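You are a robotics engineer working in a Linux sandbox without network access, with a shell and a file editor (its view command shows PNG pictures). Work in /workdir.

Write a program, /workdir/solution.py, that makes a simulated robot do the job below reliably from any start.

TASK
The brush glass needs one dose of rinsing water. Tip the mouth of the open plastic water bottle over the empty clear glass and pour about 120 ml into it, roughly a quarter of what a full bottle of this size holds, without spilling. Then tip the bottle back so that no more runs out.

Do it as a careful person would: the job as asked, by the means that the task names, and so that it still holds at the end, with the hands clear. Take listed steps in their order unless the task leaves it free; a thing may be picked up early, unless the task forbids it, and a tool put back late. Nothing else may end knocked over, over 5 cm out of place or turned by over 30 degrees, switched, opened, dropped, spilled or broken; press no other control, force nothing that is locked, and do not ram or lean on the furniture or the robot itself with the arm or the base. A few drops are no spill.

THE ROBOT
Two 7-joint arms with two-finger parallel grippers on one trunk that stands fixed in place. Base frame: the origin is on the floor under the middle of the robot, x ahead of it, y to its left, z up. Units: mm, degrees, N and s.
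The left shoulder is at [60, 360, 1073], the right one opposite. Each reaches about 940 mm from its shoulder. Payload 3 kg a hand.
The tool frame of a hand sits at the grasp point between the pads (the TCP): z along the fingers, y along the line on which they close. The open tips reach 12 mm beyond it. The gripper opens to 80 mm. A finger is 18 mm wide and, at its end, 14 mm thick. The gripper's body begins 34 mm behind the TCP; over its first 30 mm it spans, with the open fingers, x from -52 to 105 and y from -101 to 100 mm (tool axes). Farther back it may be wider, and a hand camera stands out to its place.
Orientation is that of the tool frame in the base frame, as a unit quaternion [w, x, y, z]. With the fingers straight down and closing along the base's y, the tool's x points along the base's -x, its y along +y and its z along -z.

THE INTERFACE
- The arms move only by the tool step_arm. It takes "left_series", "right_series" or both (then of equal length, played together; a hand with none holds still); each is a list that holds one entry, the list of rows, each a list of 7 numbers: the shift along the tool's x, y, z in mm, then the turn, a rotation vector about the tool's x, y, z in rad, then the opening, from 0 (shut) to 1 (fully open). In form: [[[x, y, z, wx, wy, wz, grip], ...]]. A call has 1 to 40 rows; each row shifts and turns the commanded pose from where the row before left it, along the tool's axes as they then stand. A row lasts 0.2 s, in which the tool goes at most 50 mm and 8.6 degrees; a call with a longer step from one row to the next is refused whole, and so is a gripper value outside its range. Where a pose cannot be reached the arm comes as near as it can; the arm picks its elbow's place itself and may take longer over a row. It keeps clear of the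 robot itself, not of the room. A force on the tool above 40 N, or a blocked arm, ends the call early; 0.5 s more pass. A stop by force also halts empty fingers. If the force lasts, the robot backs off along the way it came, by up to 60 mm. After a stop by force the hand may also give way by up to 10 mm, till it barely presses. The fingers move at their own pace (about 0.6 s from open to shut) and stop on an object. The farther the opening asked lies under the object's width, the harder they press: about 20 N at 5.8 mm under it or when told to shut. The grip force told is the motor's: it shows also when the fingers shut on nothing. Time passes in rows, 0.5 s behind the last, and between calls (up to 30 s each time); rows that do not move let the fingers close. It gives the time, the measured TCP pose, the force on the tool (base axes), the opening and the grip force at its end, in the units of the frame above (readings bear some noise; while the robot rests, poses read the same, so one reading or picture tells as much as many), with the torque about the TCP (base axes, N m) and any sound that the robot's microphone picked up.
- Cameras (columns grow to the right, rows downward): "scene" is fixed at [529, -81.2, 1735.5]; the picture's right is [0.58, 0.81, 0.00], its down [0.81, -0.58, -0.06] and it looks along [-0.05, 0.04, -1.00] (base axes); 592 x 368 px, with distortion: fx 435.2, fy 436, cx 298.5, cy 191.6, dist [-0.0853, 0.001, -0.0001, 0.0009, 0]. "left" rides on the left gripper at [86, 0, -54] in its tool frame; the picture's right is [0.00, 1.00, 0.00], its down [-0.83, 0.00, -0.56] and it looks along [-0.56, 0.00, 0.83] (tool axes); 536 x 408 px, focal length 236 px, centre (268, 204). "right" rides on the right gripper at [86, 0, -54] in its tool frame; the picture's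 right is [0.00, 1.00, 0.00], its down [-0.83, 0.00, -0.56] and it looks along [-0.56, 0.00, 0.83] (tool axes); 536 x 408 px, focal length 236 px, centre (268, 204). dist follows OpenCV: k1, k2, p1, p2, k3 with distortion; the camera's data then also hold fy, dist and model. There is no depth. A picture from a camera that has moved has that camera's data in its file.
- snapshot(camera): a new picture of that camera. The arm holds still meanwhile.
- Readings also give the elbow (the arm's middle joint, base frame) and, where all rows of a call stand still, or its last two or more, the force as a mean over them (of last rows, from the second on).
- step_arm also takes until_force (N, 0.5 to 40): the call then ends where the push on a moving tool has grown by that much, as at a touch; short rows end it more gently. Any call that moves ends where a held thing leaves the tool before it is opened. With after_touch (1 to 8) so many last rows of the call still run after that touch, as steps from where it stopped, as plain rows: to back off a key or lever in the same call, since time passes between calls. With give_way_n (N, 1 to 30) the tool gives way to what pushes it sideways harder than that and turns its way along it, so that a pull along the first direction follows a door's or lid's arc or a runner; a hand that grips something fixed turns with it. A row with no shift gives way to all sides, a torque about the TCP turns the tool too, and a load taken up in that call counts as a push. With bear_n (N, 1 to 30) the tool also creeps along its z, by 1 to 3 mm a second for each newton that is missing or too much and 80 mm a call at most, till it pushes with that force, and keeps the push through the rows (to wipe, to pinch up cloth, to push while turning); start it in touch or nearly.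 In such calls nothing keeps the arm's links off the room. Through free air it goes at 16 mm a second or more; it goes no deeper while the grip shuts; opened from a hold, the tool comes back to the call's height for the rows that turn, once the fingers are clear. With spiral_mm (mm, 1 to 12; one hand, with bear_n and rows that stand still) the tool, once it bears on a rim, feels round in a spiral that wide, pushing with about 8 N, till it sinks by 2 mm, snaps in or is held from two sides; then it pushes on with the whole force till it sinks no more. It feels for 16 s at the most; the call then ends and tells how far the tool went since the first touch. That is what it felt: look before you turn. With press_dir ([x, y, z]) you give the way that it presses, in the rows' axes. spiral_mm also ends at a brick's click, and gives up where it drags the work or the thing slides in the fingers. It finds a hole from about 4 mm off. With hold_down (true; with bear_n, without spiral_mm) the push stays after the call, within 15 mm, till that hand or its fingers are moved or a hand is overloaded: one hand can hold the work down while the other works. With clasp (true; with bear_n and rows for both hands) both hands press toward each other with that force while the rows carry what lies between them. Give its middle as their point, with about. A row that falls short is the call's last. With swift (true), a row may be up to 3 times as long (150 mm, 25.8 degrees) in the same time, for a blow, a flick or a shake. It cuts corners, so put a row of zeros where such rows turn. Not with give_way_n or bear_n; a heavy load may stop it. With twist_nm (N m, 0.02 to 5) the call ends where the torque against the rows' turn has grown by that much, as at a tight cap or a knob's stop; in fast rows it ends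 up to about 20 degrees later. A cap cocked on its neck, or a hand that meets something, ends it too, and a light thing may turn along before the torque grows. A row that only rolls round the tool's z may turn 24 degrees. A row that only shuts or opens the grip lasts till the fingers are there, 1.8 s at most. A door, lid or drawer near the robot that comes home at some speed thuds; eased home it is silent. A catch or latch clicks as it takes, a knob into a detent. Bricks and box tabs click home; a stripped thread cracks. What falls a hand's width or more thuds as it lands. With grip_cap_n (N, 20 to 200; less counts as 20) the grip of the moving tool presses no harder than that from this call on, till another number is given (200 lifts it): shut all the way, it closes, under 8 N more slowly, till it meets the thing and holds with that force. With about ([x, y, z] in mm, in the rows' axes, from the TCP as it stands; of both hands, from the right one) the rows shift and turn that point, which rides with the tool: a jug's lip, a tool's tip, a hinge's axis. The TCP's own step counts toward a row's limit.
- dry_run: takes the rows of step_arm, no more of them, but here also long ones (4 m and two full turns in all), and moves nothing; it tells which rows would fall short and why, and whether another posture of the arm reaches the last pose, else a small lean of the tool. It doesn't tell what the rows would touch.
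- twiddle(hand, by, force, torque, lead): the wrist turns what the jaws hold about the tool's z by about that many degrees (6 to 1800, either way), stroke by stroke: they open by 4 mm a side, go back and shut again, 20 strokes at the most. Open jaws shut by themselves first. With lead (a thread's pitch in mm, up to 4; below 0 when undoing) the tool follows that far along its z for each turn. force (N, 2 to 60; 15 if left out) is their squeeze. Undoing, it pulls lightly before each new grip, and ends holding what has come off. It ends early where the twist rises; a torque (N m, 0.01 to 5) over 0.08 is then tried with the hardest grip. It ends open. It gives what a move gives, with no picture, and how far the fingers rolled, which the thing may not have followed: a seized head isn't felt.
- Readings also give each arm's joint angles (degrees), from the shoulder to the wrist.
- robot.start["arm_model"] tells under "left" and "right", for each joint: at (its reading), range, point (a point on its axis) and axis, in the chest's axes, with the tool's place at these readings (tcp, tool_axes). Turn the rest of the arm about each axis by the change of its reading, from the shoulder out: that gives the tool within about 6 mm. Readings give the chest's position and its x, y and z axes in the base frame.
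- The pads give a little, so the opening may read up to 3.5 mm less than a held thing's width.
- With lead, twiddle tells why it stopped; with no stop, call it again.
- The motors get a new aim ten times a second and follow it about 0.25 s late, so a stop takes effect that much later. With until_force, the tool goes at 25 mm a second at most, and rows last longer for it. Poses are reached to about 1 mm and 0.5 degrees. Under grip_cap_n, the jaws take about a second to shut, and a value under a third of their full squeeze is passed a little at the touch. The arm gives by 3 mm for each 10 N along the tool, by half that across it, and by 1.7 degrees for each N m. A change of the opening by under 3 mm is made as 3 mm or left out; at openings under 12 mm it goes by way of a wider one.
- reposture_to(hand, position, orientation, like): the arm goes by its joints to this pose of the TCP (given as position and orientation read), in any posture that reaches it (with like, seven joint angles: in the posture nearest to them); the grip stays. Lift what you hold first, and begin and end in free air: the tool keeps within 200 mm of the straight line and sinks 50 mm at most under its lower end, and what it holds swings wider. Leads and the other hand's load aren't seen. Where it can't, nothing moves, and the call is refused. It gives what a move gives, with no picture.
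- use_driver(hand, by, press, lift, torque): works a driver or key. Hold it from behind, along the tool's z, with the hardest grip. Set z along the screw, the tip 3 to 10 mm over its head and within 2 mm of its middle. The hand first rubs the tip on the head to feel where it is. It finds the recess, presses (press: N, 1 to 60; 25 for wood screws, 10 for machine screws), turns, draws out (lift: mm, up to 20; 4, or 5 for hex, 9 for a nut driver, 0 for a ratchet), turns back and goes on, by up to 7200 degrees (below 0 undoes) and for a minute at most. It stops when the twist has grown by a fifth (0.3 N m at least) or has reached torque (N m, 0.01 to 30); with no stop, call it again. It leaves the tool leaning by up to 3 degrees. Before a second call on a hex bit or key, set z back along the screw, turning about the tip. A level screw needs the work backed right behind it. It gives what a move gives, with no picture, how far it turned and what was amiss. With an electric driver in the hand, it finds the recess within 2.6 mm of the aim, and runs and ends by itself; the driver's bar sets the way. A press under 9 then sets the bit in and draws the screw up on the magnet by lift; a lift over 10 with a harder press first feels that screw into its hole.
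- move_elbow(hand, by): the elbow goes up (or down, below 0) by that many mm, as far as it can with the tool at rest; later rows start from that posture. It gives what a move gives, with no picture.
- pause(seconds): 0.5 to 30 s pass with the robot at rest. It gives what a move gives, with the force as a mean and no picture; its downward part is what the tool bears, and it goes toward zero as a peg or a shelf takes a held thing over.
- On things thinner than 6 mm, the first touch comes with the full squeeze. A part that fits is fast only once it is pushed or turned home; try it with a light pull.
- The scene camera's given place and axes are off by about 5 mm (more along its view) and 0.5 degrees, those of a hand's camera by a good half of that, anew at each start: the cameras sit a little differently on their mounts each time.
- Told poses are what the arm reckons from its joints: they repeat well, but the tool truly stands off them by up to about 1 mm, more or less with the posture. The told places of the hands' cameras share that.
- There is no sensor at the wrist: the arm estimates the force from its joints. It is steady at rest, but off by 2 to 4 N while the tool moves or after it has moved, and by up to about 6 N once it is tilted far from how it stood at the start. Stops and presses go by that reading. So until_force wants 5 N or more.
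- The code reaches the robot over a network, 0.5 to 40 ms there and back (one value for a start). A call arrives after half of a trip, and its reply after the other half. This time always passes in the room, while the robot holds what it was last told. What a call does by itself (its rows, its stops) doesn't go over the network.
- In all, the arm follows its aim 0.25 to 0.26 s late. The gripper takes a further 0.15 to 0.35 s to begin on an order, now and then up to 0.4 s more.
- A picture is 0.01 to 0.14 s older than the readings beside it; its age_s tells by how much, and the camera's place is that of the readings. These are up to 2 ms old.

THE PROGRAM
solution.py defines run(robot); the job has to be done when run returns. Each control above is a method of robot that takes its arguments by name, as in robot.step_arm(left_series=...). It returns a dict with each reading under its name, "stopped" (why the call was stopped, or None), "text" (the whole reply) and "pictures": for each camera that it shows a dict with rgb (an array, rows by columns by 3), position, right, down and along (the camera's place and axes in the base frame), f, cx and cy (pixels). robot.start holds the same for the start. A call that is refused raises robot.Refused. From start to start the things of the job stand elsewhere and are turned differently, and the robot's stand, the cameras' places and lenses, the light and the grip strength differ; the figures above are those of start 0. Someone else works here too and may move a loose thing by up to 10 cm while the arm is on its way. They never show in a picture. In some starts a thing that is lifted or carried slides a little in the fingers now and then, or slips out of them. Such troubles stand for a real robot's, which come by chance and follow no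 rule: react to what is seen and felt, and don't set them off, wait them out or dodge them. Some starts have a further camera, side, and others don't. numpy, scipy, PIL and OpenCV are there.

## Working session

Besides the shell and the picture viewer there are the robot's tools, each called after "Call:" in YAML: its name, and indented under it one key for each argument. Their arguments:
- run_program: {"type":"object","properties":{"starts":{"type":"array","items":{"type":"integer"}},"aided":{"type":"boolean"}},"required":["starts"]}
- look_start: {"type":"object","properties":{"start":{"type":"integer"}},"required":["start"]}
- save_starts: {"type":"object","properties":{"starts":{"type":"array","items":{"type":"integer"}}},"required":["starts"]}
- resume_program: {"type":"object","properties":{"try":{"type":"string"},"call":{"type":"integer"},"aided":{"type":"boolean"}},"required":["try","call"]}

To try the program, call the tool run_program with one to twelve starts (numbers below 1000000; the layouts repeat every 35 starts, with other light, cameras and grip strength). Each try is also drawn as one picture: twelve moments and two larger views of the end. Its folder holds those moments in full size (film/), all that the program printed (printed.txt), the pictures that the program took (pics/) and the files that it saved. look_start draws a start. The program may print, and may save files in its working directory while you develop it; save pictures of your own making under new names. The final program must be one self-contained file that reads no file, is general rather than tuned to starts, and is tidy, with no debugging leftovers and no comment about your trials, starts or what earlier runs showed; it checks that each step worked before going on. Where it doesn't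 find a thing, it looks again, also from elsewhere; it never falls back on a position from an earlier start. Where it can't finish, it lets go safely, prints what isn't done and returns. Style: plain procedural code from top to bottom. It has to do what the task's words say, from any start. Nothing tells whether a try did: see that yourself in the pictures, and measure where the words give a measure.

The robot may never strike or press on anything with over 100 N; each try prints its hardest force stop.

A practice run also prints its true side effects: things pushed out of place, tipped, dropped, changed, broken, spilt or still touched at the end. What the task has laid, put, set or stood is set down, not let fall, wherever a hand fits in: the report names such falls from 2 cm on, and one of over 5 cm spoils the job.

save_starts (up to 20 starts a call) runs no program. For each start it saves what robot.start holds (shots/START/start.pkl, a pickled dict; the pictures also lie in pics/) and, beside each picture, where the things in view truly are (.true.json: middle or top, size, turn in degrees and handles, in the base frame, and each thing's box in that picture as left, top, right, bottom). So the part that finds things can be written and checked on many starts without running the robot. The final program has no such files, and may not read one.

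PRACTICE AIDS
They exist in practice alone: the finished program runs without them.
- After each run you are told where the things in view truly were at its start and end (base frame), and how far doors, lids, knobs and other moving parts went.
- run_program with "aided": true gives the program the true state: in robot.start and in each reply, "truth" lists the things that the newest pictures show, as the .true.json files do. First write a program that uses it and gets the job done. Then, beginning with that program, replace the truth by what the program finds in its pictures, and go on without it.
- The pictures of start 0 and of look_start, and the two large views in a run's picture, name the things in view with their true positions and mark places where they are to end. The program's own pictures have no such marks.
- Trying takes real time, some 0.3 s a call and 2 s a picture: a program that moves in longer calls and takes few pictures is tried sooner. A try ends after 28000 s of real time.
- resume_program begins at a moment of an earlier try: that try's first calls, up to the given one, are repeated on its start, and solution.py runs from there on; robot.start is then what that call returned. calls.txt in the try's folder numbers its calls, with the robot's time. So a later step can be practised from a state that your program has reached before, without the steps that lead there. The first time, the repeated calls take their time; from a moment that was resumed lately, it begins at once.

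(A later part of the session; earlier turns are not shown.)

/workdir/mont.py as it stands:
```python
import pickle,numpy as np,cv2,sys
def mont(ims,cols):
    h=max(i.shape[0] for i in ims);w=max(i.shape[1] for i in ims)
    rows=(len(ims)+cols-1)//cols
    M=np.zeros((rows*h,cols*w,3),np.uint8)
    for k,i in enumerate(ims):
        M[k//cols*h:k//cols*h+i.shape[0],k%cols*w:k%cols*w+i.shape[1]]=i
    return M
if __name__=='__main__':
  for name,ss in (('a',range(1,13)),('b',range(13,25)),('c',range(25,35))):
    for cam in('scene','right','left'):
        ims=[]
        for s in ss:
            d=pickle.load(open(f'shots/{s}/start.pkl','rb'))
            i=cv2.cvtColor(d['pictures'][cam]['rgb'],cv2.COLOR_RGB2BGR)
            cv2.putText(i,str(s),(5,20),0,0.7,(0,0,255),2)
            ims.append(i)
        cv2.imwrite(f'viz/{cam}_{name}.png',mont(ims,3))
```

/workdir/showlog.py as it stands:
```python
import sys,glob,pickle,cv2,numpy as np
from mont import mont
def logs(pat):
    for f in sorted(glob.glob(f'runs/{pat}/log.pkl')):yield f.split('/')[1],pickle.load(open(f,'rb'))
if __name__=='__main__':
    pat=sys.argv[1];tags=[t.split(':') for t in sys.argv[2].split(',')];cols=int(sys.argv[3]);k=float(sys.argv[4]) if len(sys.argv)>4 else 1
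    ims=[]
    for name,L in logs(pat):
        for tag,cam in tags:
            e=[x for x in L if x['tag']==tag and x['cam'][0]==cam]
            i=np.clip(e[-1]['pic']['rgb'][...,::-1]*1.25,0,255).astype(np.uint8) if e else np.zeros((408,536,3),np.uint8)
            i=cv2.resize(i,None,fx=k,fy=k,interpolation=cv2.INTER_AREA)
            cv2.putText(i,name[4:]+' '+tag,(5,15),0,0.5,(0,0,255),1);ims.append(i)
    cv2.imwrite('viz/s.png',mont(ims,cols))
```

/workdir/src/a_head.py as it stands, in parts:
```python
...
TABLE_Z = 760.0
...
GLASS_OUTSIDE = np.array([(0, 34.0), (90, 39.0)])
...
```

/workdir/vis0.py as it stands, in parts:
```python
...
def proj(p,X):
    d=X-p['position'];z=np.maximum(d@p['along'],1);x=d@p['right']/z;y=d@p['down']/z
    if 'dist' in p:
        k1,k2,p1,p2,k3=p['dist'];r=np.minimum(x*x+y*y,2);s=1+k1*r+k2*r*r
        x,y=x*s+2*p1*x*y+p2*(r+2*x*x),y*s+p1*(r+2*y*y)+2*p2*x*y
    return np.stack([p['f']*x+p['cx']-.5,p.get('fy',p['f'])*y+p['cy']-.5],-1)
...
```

View /workdir/viz/s.png

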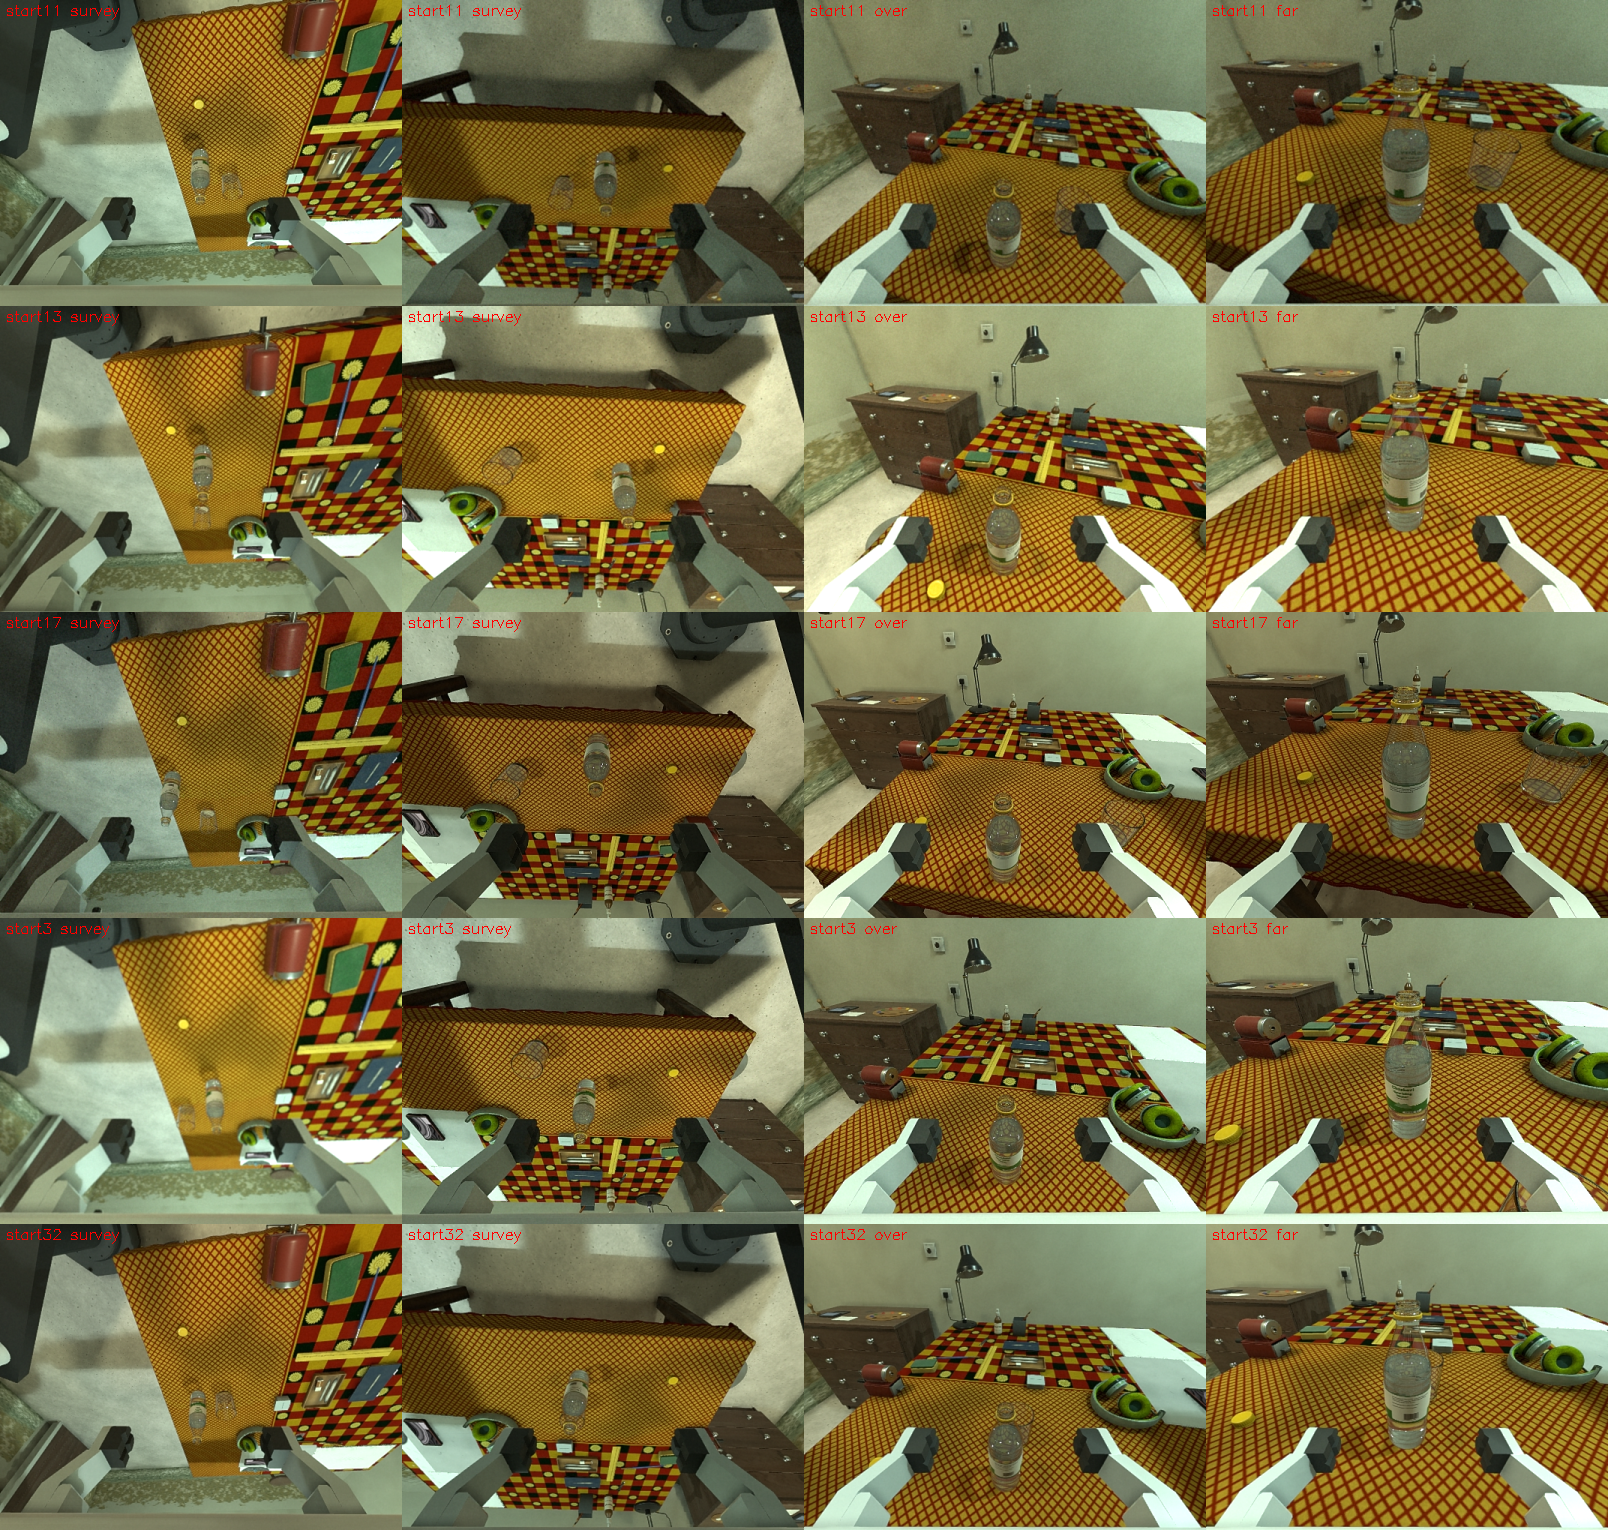

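```bash
cd /workdir && python3 showlog.py '006_start[13]*' 'near:r,gripped:r,high:l,high2:l' 4 0.75; cp viz/s.png viz/s1.png;  python3 showlog.py '006_start[13]*' 'low:l,t66:l,t83 c:l,t83:r' 4 0.75
```

```text
(no output)
```

View /workdir/viz/s1.png

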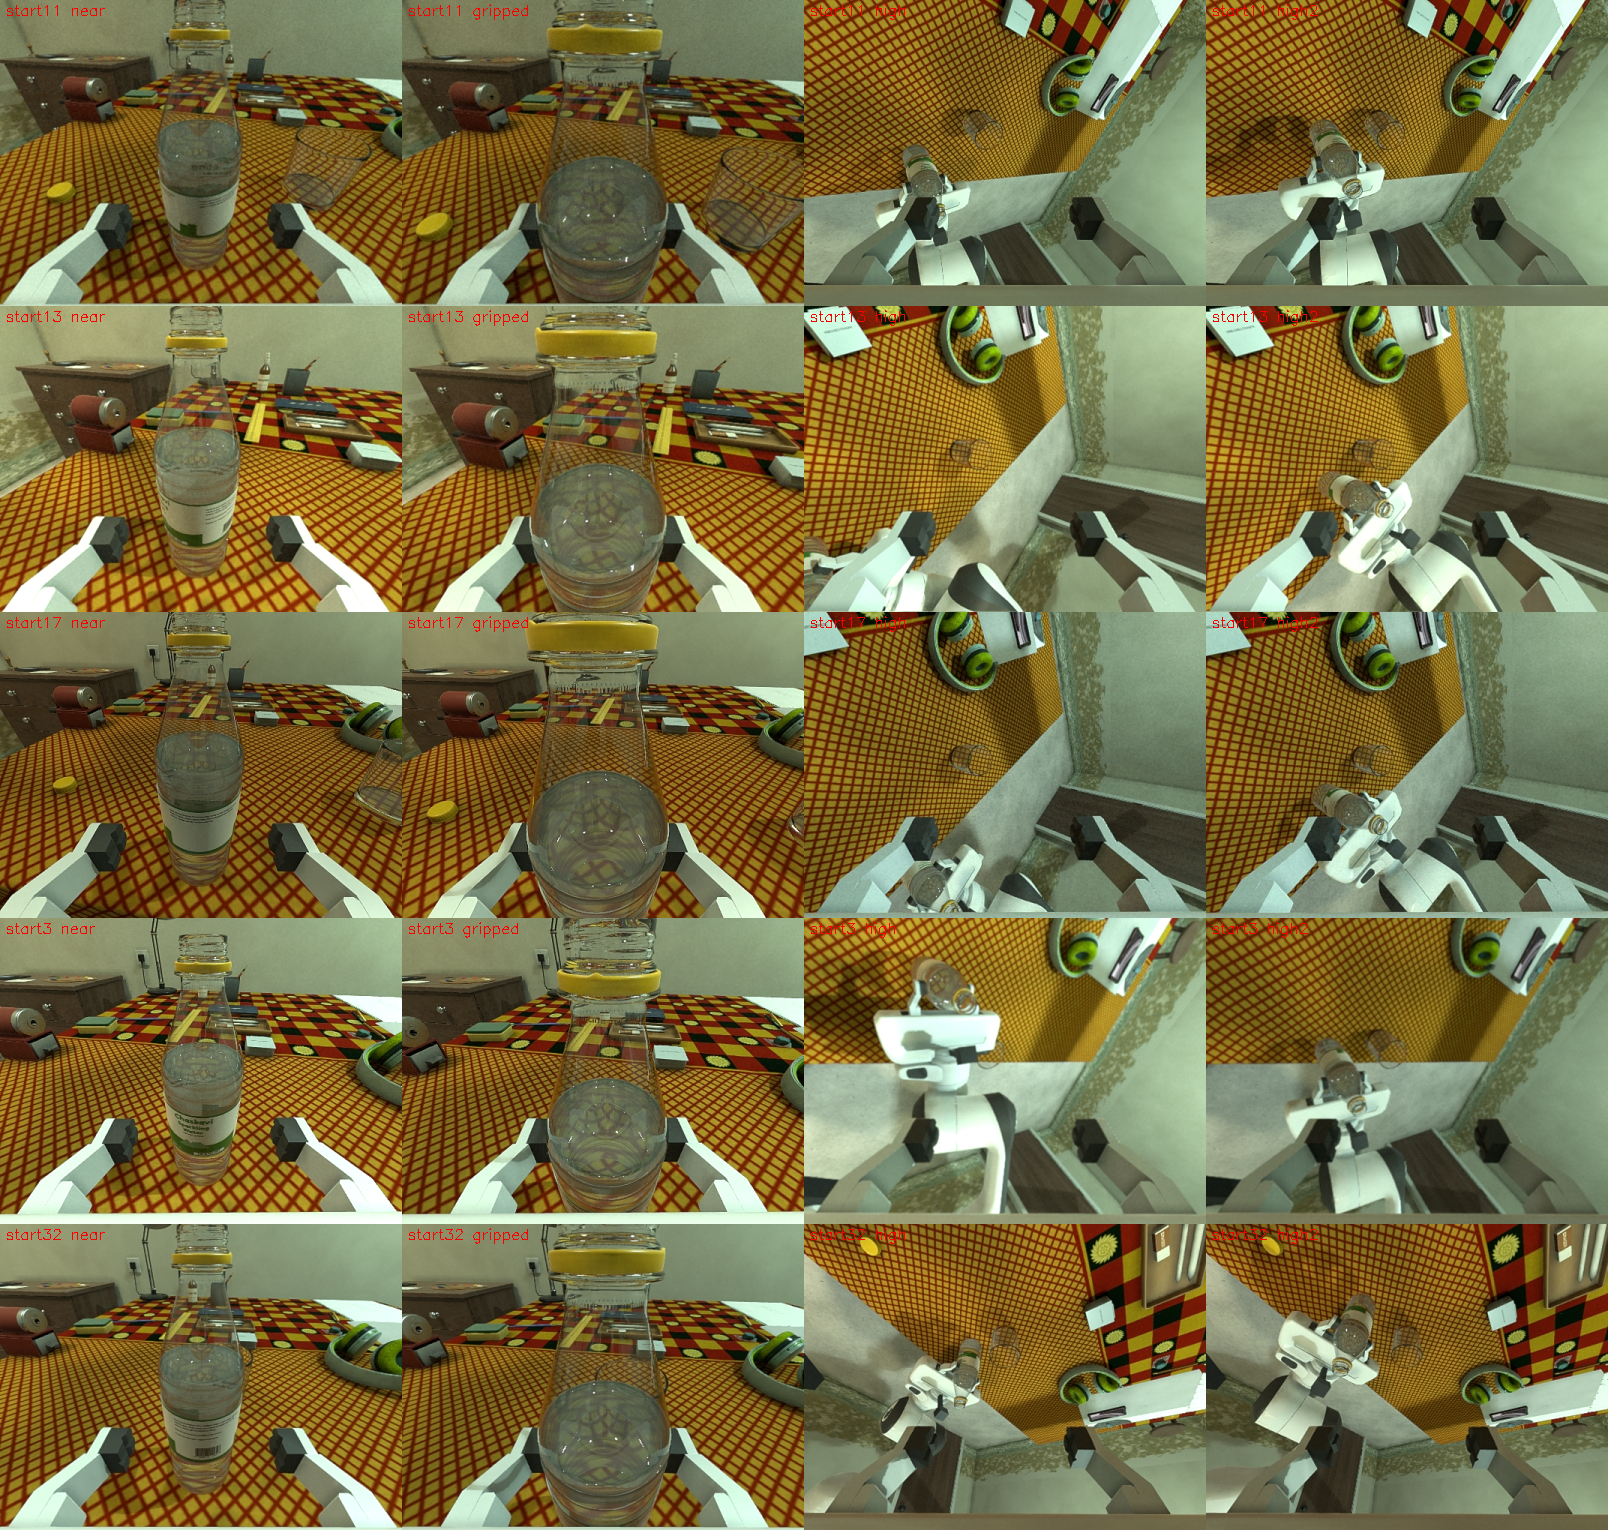

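View /workdir/viz/s.png

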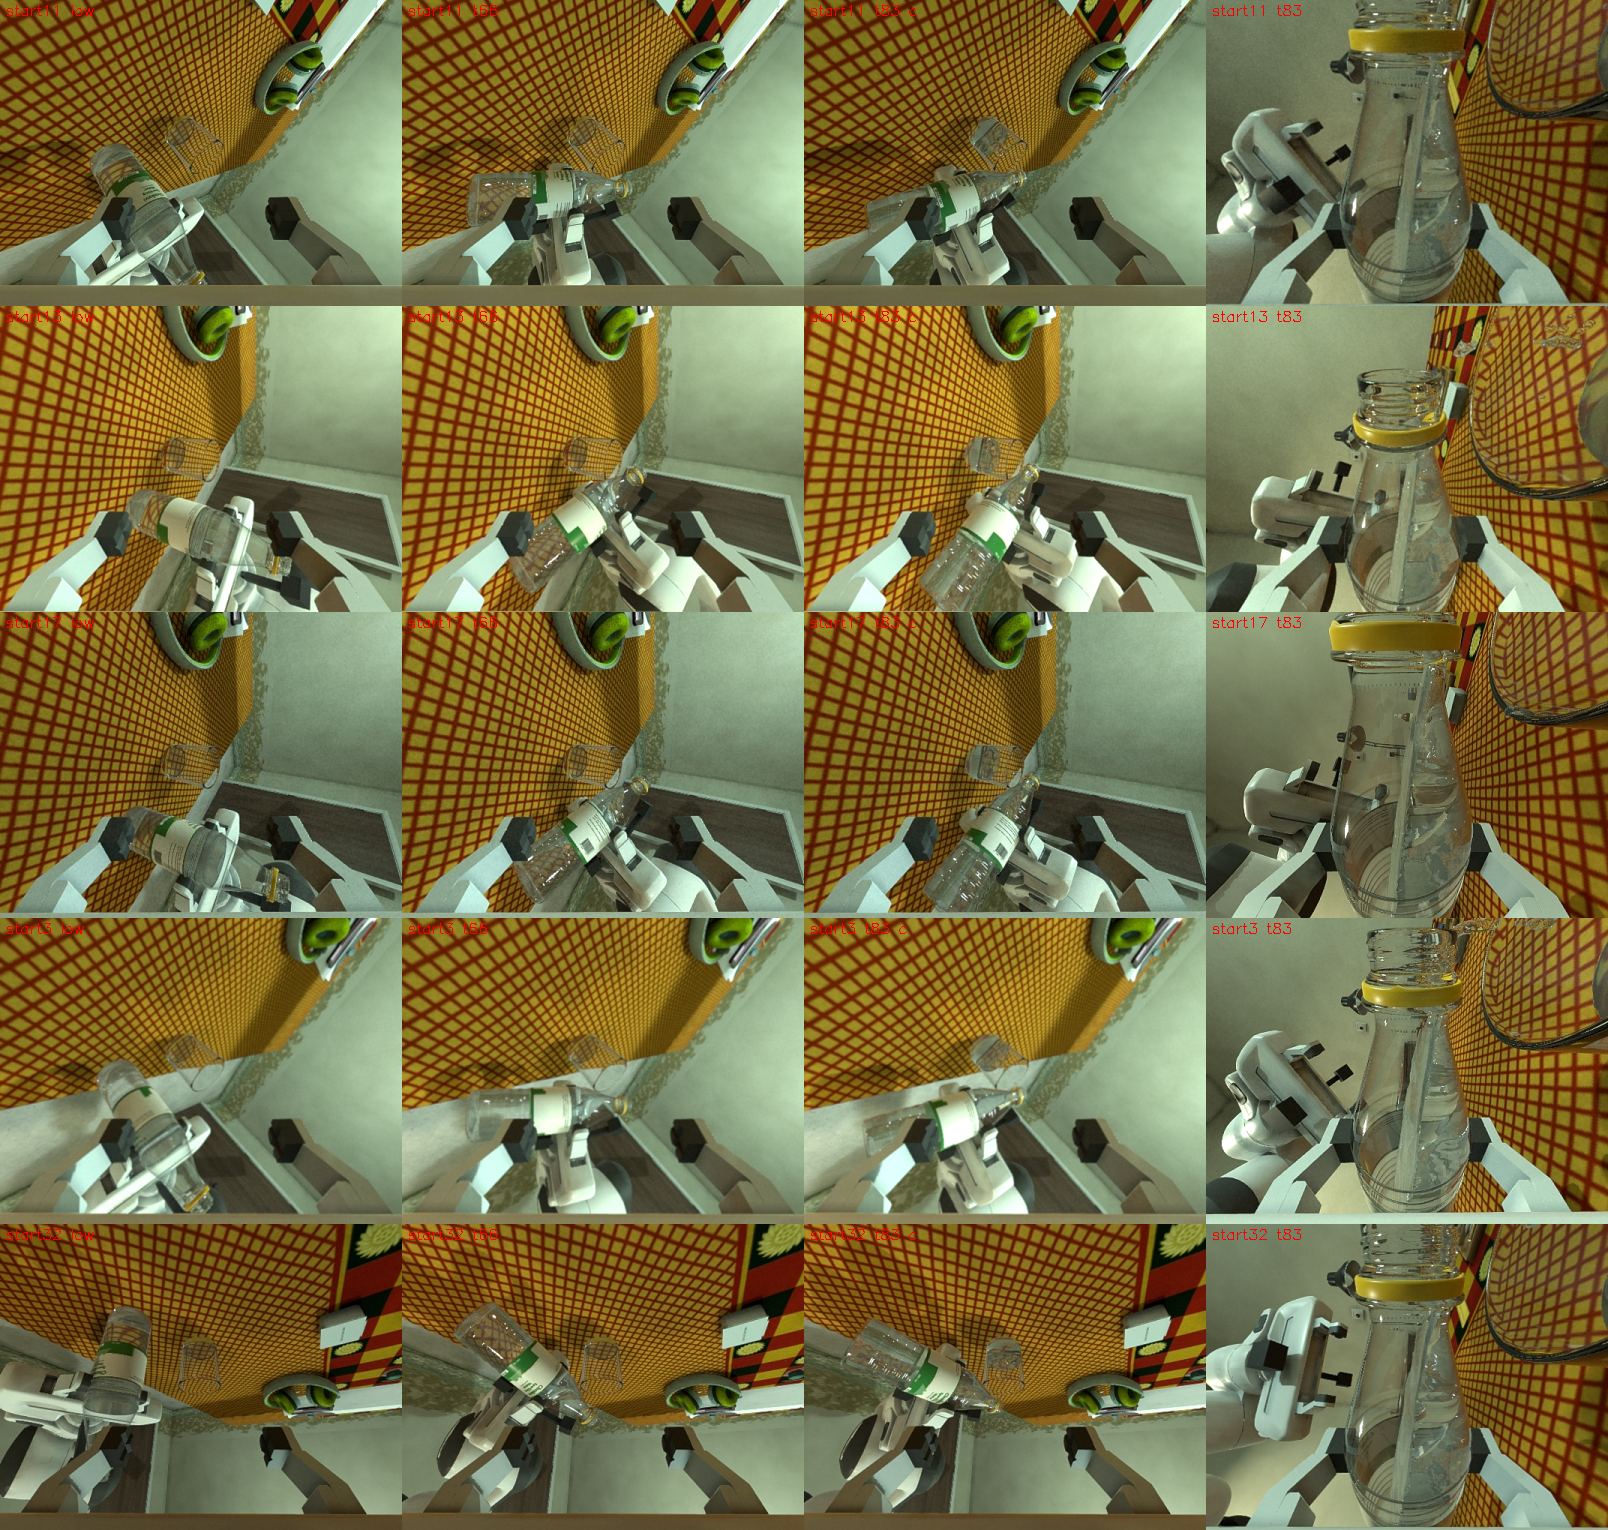

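```bash
cd /workdir && cat > t_grey.py <<'E'
import sys,cv2,numpy as np
from showlog import logs
from mont import mont
def grey(rgb,s=1.0):
    im=cv2.GaussianBlur(rgb.astype(np.float32),(0,0),s)
    R,G,B=im[...,0],im[...,1],im[...,2]
    lum=0.6*R+0.4*G+4
    f=B/lum
    cloth=(G<0.9*R)&(G>0.35*R)&(f<0.5)&(lum>25)
    A=np.stack([R/lum,G/lum,4/lum],-1);sel=cloth
    for _ in range(4):
        c=np.linalg.lstsq(A[sel][::7],f[sel][::7],rcond=None)[0];res=f-A@c
        sd=1.48*np.median(np.abs(res[sel]));sel=cloth&(np.abs(res)<2.5*sd)
    return res,c,sd,f
if __name__=='__main__':
    ims=[]
    for name,L in logs(sys.argv[1]):
        for tag,cam in [t.split(':') for t in sys.argv[2].split(',')]:
            e=[x for x in L if x['tag']==tag and x['cam'][0]==cam][-1]
            res,c,sd,f=grey(e['pic']['rgb']);print(name,tag,cam,c.round(2),round(sd,3))
            i=cv2.applyColorMap(np.clip((res+0.05)*600,0,255).astype(np.uint8),cv2.COLORMAP_TURBO)
            i=cv2.resize(i,(402,306),interpolation=cv2.INTER_AREA);ims.append(i)
    cv2.imwrite('viz/s.png',mont(ims,4))
E
python3 t_grey.py '006_start[13]*' survey:l,survey:r,survey:s,high2:l
```

```text
006_start11 survey l [-0.14  0.48 -0.37] 0.027
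006_start11 survey r [-0.15  0.44 -0.48] 0.032
006_start11 survey s [-0.27  0.68 -1.2 ] 0.018
006_start11 high2 l [-0.12  0.45 -0.72] 0.023
006_start13 survey l [-0.05  0.29 -0.02] 0.049
006_start13 survey r [-0.2   0.53 -0.49] 0.031
006_start13 survey s [-0.08  0.4  -0.7 ] 0.037
006_start13 high2 l [-0.05  0.42 -2.38] 0.024
006_start17 survey l [-0.12  0.44 -0.35] 0.032
006_start17 survey r [-0.18  0.56  0.04] 0.022
006_start17 survey s [-0.21  0.6  -0.4 ] 0.017
006_start17 high2 l [-0.08  0.44 -1.26] 0.024
006_start3 survey l [-0.11  0.39 -0.17] 0.042
006_start3 survey r [-0.15  0.54 -0.68] 0.02
006_start3 survey s [-0.01  0.29 -0.86] 0.037
006_start3 high2 l [ 0.01  0.39 -3.09] 0.023
006_start32 survey l [-0.12  0.44 -0.31] 0.031
006_start32 survey r [-0.16  0.51 -0.71] 0.026
006_start32 survey s [-0.27  0.71 -0.63] 0.017
006_start32 high2 l [-0.16  0.48 -0.09] 0.025
```

View /workdir/viz/s.png

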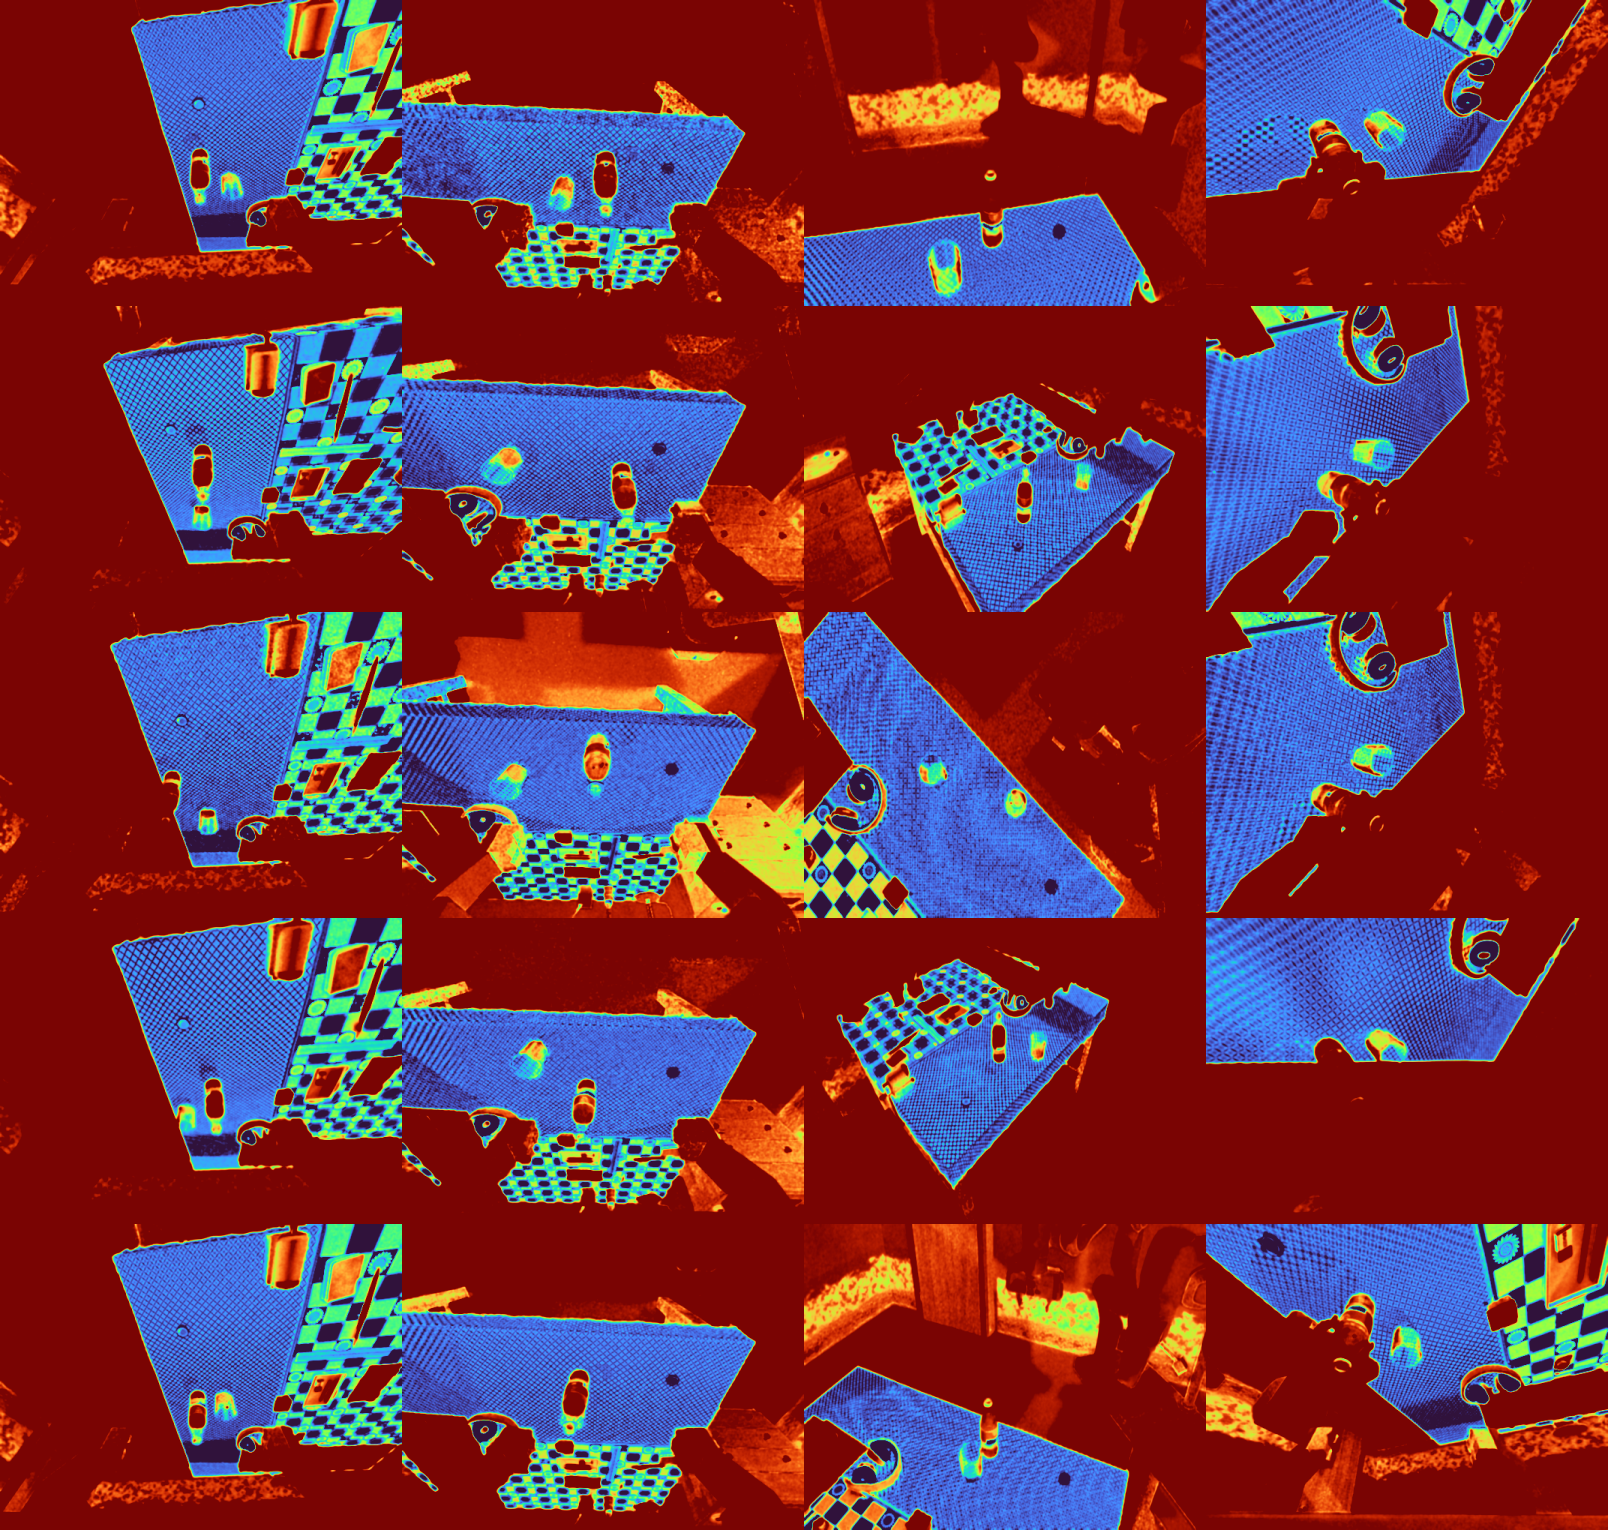

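```bash
cd /workdir && cat > t_grey2.py <<'E'
import sys,cv2,numpy as np
from showlog import logs
from vis0 import proj
def grey(rgb,s,gam,terms,off):
    im=cv2.GaussianBlur((rgb.astype(np.float32)/255)**gam,(0,0),s)**(1/gam)*255
    R,G,B=im[...,0],im[...,1],im[...,2]
    lum=0.5*R+0.5*G+off
    f=B/lum
    cloth=(G<0.9*R)&(G>0.3*R)&(f<0.5)&(lum>25)
    h=(G+2)/(R+2);l=np.log(lum/80)
    A=np.stack([np.ones_like(h),h,l,h*h,h*l,l*l][:terms],-1);sel=cloth
    for _ in range(4):
        c=np.linalg.lstsq(A[sel][::7],f[sel][::7],rcond=None)[0];res=f-A@c
        sd=1.48*np.median(np.abs(res[sel]));sel=cloth&(np.abs(res)<3*sd)
    return res
data=[e for n,L in logs('006*') for e in L if e['tag'] in('survey','high2','low') and e['cam']!='scene']
for s,gam,terms,off in [(1,1,3,4),(1,2.2,3,4),(1,2.2,6,4),(1.5,1,3,4),(1.5,2.2,3,4),(1.5,2.2,1,4),(1.5,2.2,2,4),(1.5,2.2,6,4),(2,2.2,3,4),(1,3,3,4)]:
    out=[]
    for e in data:
        res=grey(e['pic']['rgb'],s,gam,terms,off);G=np.array(e['truth']['brush glass']['centre'])
        a=np.random.RandomState(0).rand(400,2)
        top=np.c_[G[0]+25*np.sqrt(a[:,0])*np.cos(6.28*a[:,1]),G[1]+25*np.sqrt(a[:,0])*np.sin(6.28*a[:,1]),np.full(400,835)]
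        rr=70+60*a[:,0];cl=np.c_[G[0]+rr*np.cos(6.28*a[:,1]),G[1]+rr*np.sin(6.28*a[:,1]),np.full(400,760)]
        def S(P):
            uv=proj(e['pic'],P).astype(np.float32);return cv2.remap(res.astype(np.float32),uv[None,:,0],uv[None,:,1],1)[0]
        c=S(cl);c=c[c<0.15];out.append((np.median(S(top))-np.median(c),1.48*np.median(np.abs(c-np.median(c))),np.median(c)))
    out=np.array(out);print(s,gam,terms,off,'sig',np.percentile(out[:,0],[5,50]).round(3),'noise',np.percentile(out[:,1],[50,95]).round(3),'bias',np.percentile(out[:,2],[0,50,100]).round(3),'snr',np.percentile(out[:,0]/out[:,1],[5,50]).round(1))
E
python3 t_grey2.py
```

```text
1 1 3 4 sig [0.037 0.09 ] noise [0.027 0.038] bias [-0.012  0.006  0.018] snr [1.5 3.2]
1 2.2 3 4 sig [0.043 0.075] noise [0.018 0.025] bias [-0.004  0.013  0.029] snr [2.1 4.1]
1 2.2 6 4 sig [0.043 0.078] noise [0.017 0.023] bias [-0.01   0.012  0.027] snr [2.4 4.2]
1.5 1 3 4 sig [0.041 0.092] noise [0.014 0.021] bias [-0.012  0.004  0.016] snr [2.8 6. ]
1.5 2.2 3 4 sig [0.047 0.078] noise [0.012 0.018] bias [-0.011  0.012  0.031] snr [3.1 6.4]
1.5 2.2 1 4 sig [0.048 0.086] noise [0.022 0.027] bias [0.015 0.031 0.05 ] snr [2.2 4.4]
1.5 2.2 2 4 sig [0.043 0.075] noise [0.012 0.018] bias [-0.012  0.016  0.038] snr [3.4 6.2]
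1.5 2.2 6 4 sig [0.044 0.077] noise [0.012 0.023] bias [-0.01   0.011  0.026] snr [2.7 6.3]
2 2.2 3 4 sig [0.048 0.08 ] noise [0.01 0.02] bias [-0.012  0.011  0.032] snr [3.5 7.8]
1 3 3 4 sig [0.044 0.076] noise [0.017 0.024] bias [-0.002  0.015  0.039] snr [2.4 4.2]
```

```bash
cd /workdir && cat > src/c_see.py <<'E'
# ---------------------------------------------------------------- seeing

def greyness(rgb):
    """How much less saturated than the table cloth each pixel is: 0 on the cloth, 0.1 through glass, 0.4 on water."""
    light = cv2.GaussianBlur((rgb.astype(np.float32) / 255) ** 2.2, (0, 0), 1.2)
    red, green, blue = cv2.split(255 * light ** (1 / 2.2))
    pale, hue = blue / (0.5 * red + 0.5 * green + 4), (green + 2) / (red + 2)
    cloth = (hue > 0.3) & (hue < 0.9) & (pale < 0.5) & (red > 35)
    if cloth.sum() < 1000:
        return np.ones_like(pale)
    chosen = cloth
    for _ in range(4):
        excess = pale - np.polyval(np.polyfit(hue[chosen][::5], pale[chosen][::5], 1), hue)
        chosen = cloth & (np.abs(excess) < 4 * np.median(np.abs(excess[chosen])))
    return excess.astype(np.float32)


def project(picture, points):
    """Pixel columns and rows of base frame points."""
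    rays = points - picture["position"]
    depth = np.maximum(rays @ picture["along"], 1)
    x, y = rays @ picture["right"] / depth, rays @ picture["down"] / depth
    if "dist" in picture:
        k1, k2, p1, p2, k3 = picture["dist"]
        square = np.minimum(x * x + y * y, 2)
        scale = 1 + square * (k1 + square * (k2 + square * k3))
        x, y = (x * scale + 2 * p1 * x * y + p2 * (square + 2 * x * x),
                y * scale + 2 * p2 * x * y + p1 * (square + 2 * y * y))
    return np.stack([picture["f"] * x + picture["cx"], picture.get("fy", picture["f"]) * y + picture["cy"]], -1) - 0.5


def sample(image, pixels, beyond=1.0):
    """The image's values at a table of pixels."""
    return cv2.remap(image, pixels.astype(np.float32), None, cv2.INTER_LINEAR, borderValue=beyond)


def outline(picture, places, shape):
    """Pixels round the silhouette of an upright round thing at each of these places, and their outward normals."""
    offset = picture["position"][:2] - places
    heights = np.linspace(shape[0, 0], shape[-1, 0], 14)
    radii = np.interp(heights, *shape.T)
    reach = radii + np.gradient(radii, heights) * (picture["position"][2] - TABLE_Z - heights)
    graze = np.arccos(np.clip(reach / np.linalg.norm(offset, axis=1)[:, None], -0.9, 0.9))
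    arc = np.linspace(-1, 1, 16)[1:-1]
    angles = np.hstack([graze[:, :1] * arc, graze, np.pi + (np.pi - graze[:, -1:]) * arc, -graze[:, ::-1]])
    angles += np.arctan2(offset[:, 1], offset[:, 0])[:, None]
    order = np.r_[[0] * 14, 0:14, [13] * 14, 13:-1:-1]
    points = np.stack([places[:, :1] + radii[order] * np.cos(angles), places[:, 1:] + radii[order] * np.sin(angles),
                       np.broadcast_to(TABLE_Z + heights[order], angles.shape)], -1)
    pixels = project(picture, points)
    along = np.roll(pixels, -1, 1) - np.roll(pixels, 1, 1)
    return pixels, along[..., ::-1] * [-1, 1] / (np.linalg.norm(along, axis=2, keepdims=True) + 1e-9)


def match(picture, places, shape, full, gap):
    """For each place, from 0 to 1: how well the thing's silhouette there parts grey from cloth.

    full is the greyness that counts as wholly the thing, and gap the distance in pixels to either side of the edge.
    """
    cover = np.tanh(picture["grey"] / full)
    pixels, normals = outline(picture, places, shape)
    edge = sample(cover, pixels - gap * normals) - sample(cover, pixels + gap * normals)
    middle = pixels.mean(1, keepdims=True)
    hollow = 1 - sample(cover, middle + (pixels - middle) * np.resize([0.25, 0.5, 0.75], pixels.shape[1])[:, None])
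    return edge.mean(1), hollow.mean(1)


def grid(centre, span, step):
    offsets = np.arange(-span, span + step / 2, step)
    return centre + np.stack(np.meshgrid(offsets, offsets), -1).reshape(-1, 2)
E
cat > pl.py <<'E'
import sys,pickle,glob,time
from showlog import logs
from mont import mont
exec(''.join(open('src/'+f).read() for f in('a_head.py','b_geom.py','c_see.py')))
np.set_printoptions(suppress=True,precision=2,linewidth=190)
def get(L,tag,cam):
    e=[x for x in L if x['tag']==tag and x['cam'][0]==cam]
    if not e:return None,None
    e=e[-1];p={k:(np.array(v) if isinstance(v,(list,tuple)) else v) for k,v in e['pic'].items()};p['grey']=greyness(p['rgb']);return p,e
def txy(e,n):return np.array(e['truth'][n]['centre'][:2],float)
BN,GN='water bottle','brush glass'
E
cat > t_det.py <<'E'
from pl import *
BODY=np.array([(0,29),(6,32),(128,32),(138,30.5)],float)
ims=[]
for name,L in logs('006*'):
    ps=[get(L,'survey',c)[0] for c in 'lrs'];e=get(L,'survey','s')[1];B,G=txy(e,BN),txy(e,GN)
    P=grid(np.array([700.,-80]),480,6);n=int(len(P)**.5);t=time.time()
    row=[]
    for shape,full,T in((BODY,0.3,B),(GLASS_OUTSIDE,0.08,G)):
        R=[match(p,P,shape,full,2.5) for p in ps];S=[a-0.5*h for a,h in R];S=[np.maximum(s,0) for s in S];tot=sum(S)
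        ok=np.linalg.norm(P-B,axis=1)>70 if T is G else np.ones(len(P),bool)
        k=np.argmax(np.where(ok,tot,-9));far=ok&(np.linalg.norm(P-T,axis=1)>40);k2=np.argmax(np.where(far,tot,-9))
        row.append('err %s sc %.2f %s | 2nd %.2f at %s'%(P[k]-T,tot[k],np.array([s[k] for s in S]),tot[k2],P[k2]))
        if len(ims)<16:ims.append(cv2.resize(cv2.applyColorMap(np.clip(tot.reshape(n,n)*150,0,255).astype(np.uint8),cv2.COLORMAP_TURBO),None,fx=2,fy=2))
    print(name[9:],'%.1f'%(time.time()-t),*row,sep='   ')
cv2.imwrite('viz/s.png',mont(ims,4))
E
python3 t_det.py
```

```text
11   2.6   err [0. 0.] sc 1.01 [0.4  0.51 0.1 ] | 2nd 0.36 at [1078. -518.]   err [-5. -5.] sc 1.19 [0.28 0.63 0.28] | 2nd 0.85 at [1108.  328.]
13   2.1   err [ 1. -1.] sc 1.27 [0.54 0.49 0.24] | 2nd 0.36 at [1156. -356.]   err [-2. -5.] sc 1.54 [0.57 0.41 0.56] | 2nd 1.13 at [1078.  226.]
17   3.2   err [ 0. -1.] sc 0.62 [0.33 0.29 0.  ] | 2nd 0.50 at [1018. -530.]   err [ 6. -4.] sc 1.23 [0.54 0.5  0.2 ] | 2nd 1.15 at [1072.  130.]
22   3.1   err [ 18. 180.] sc 0.69 [0.69 0.   0.  ] | 2nd 0.69 at [430. 382.]   err [225. 403.] sc 1.37 [0.41 0.45 0.52] | 2nd 1.37 at [1036.  172.]
26   3.3   err [ 55. 286.] sc 0.76 [0.69 0.   0.07] | 2nd 0.76 at [430. 382.]   err [-3.  3.] sc 1.14 [0.27 0.65 0.22] | 2nd 1.04 at [994. 130.]
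29   3.0   err [-2.  3.] sc 0.86 [0.22 0.47 0.18] | 2nd 0.45 at [1150.  346.]   err [-5. -2.] sc 1.83 [0.72 0.73 0.39] | 2nd 1.49 at [1072.  232.]
3   3.5   err [-6.  5.] sc 1.30 [0.57 0.26 0.46] | 2nd 0.33 at [1036. -530.]   err [-2.  3.] sc 1.22 [0.37 0.31 0.55] | 2nd 1.07 at [1072.  304.]
32   2.9   err [-5. -4.] sc 0.99 [0.49 0.49 0.02] | 2nd 0.36 at [1024. -536.]   err [201. 136.] sc 0.95 [0.43 0.49 0.03] | 2nd 0.95 at [1066.  130.]
6   4.0   err [ 2. -2.] sc 0.66 [0.4  0.26 0.  ] | 2nd 0.64 at [1072.  130.]   err [207. 320.] sc 1.54 [0.42 0.48 0.64] | 2nd 1.54 at [1072.  130.]
7   2.0   err [-1.  0.] sc 0.86 [0.36 0.42 0.08] | 2nd 0.36 at [1180.  -98.]   err [371. 294.] sc 1.47 [0.52 0.61 0.33] | 2nd 1.47 at [1078.  298.]
8   2.0   err [ 6. -4.] sc 0.60 [0.33 0.22 0.05] | 2nd 0.34 at [1072. -518.]   err [1. 1.] sc 1.45 [0.5  0.42 0.53] | 2nd 1.40 at [1114.  334.]
9   2.0   err [-4.  4.] sc 0.92 [0.54 0.38 0.  ] | 2nd 0.33 at [1024. -530.]   err [-8. -1.] sc 1.13 [0.3  0.36 0.47] | 2nd 0.92 at [1078.  298.]
```

View /workdir/viz/s.png

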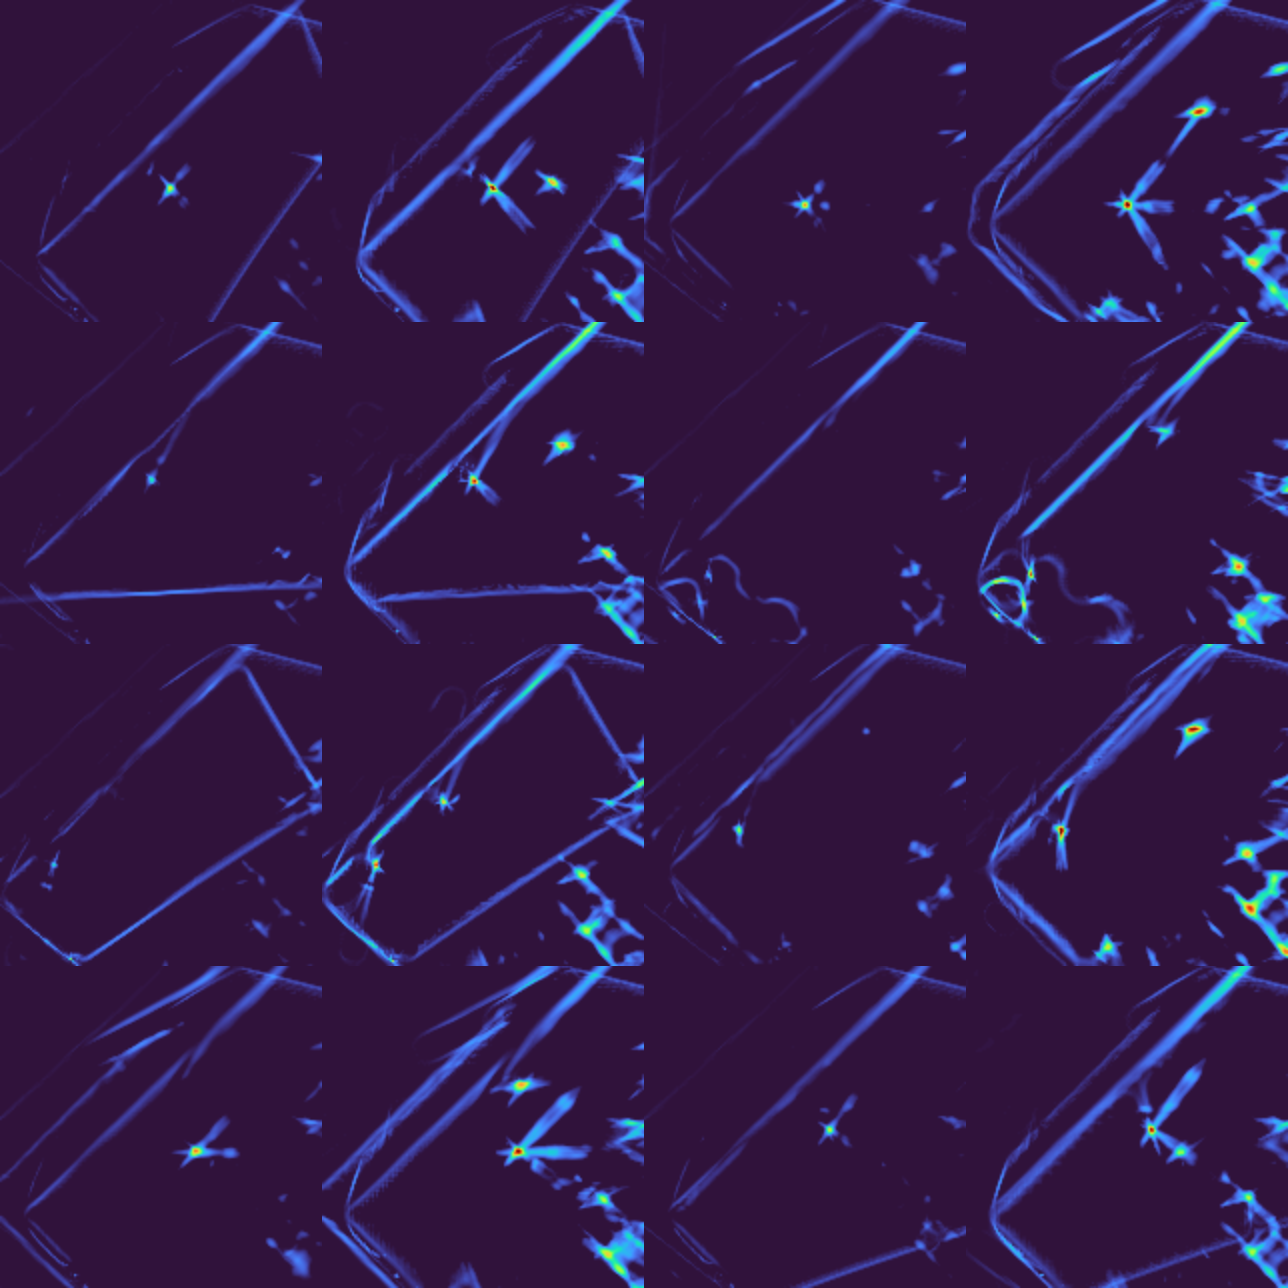

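```bash
cd /workdir && python3 showlog.py '006_start2[26]' survey:l,survey:r,survey:s 3 1; cp viz/s.png viz/s1.png
```

```text
(no output)
```

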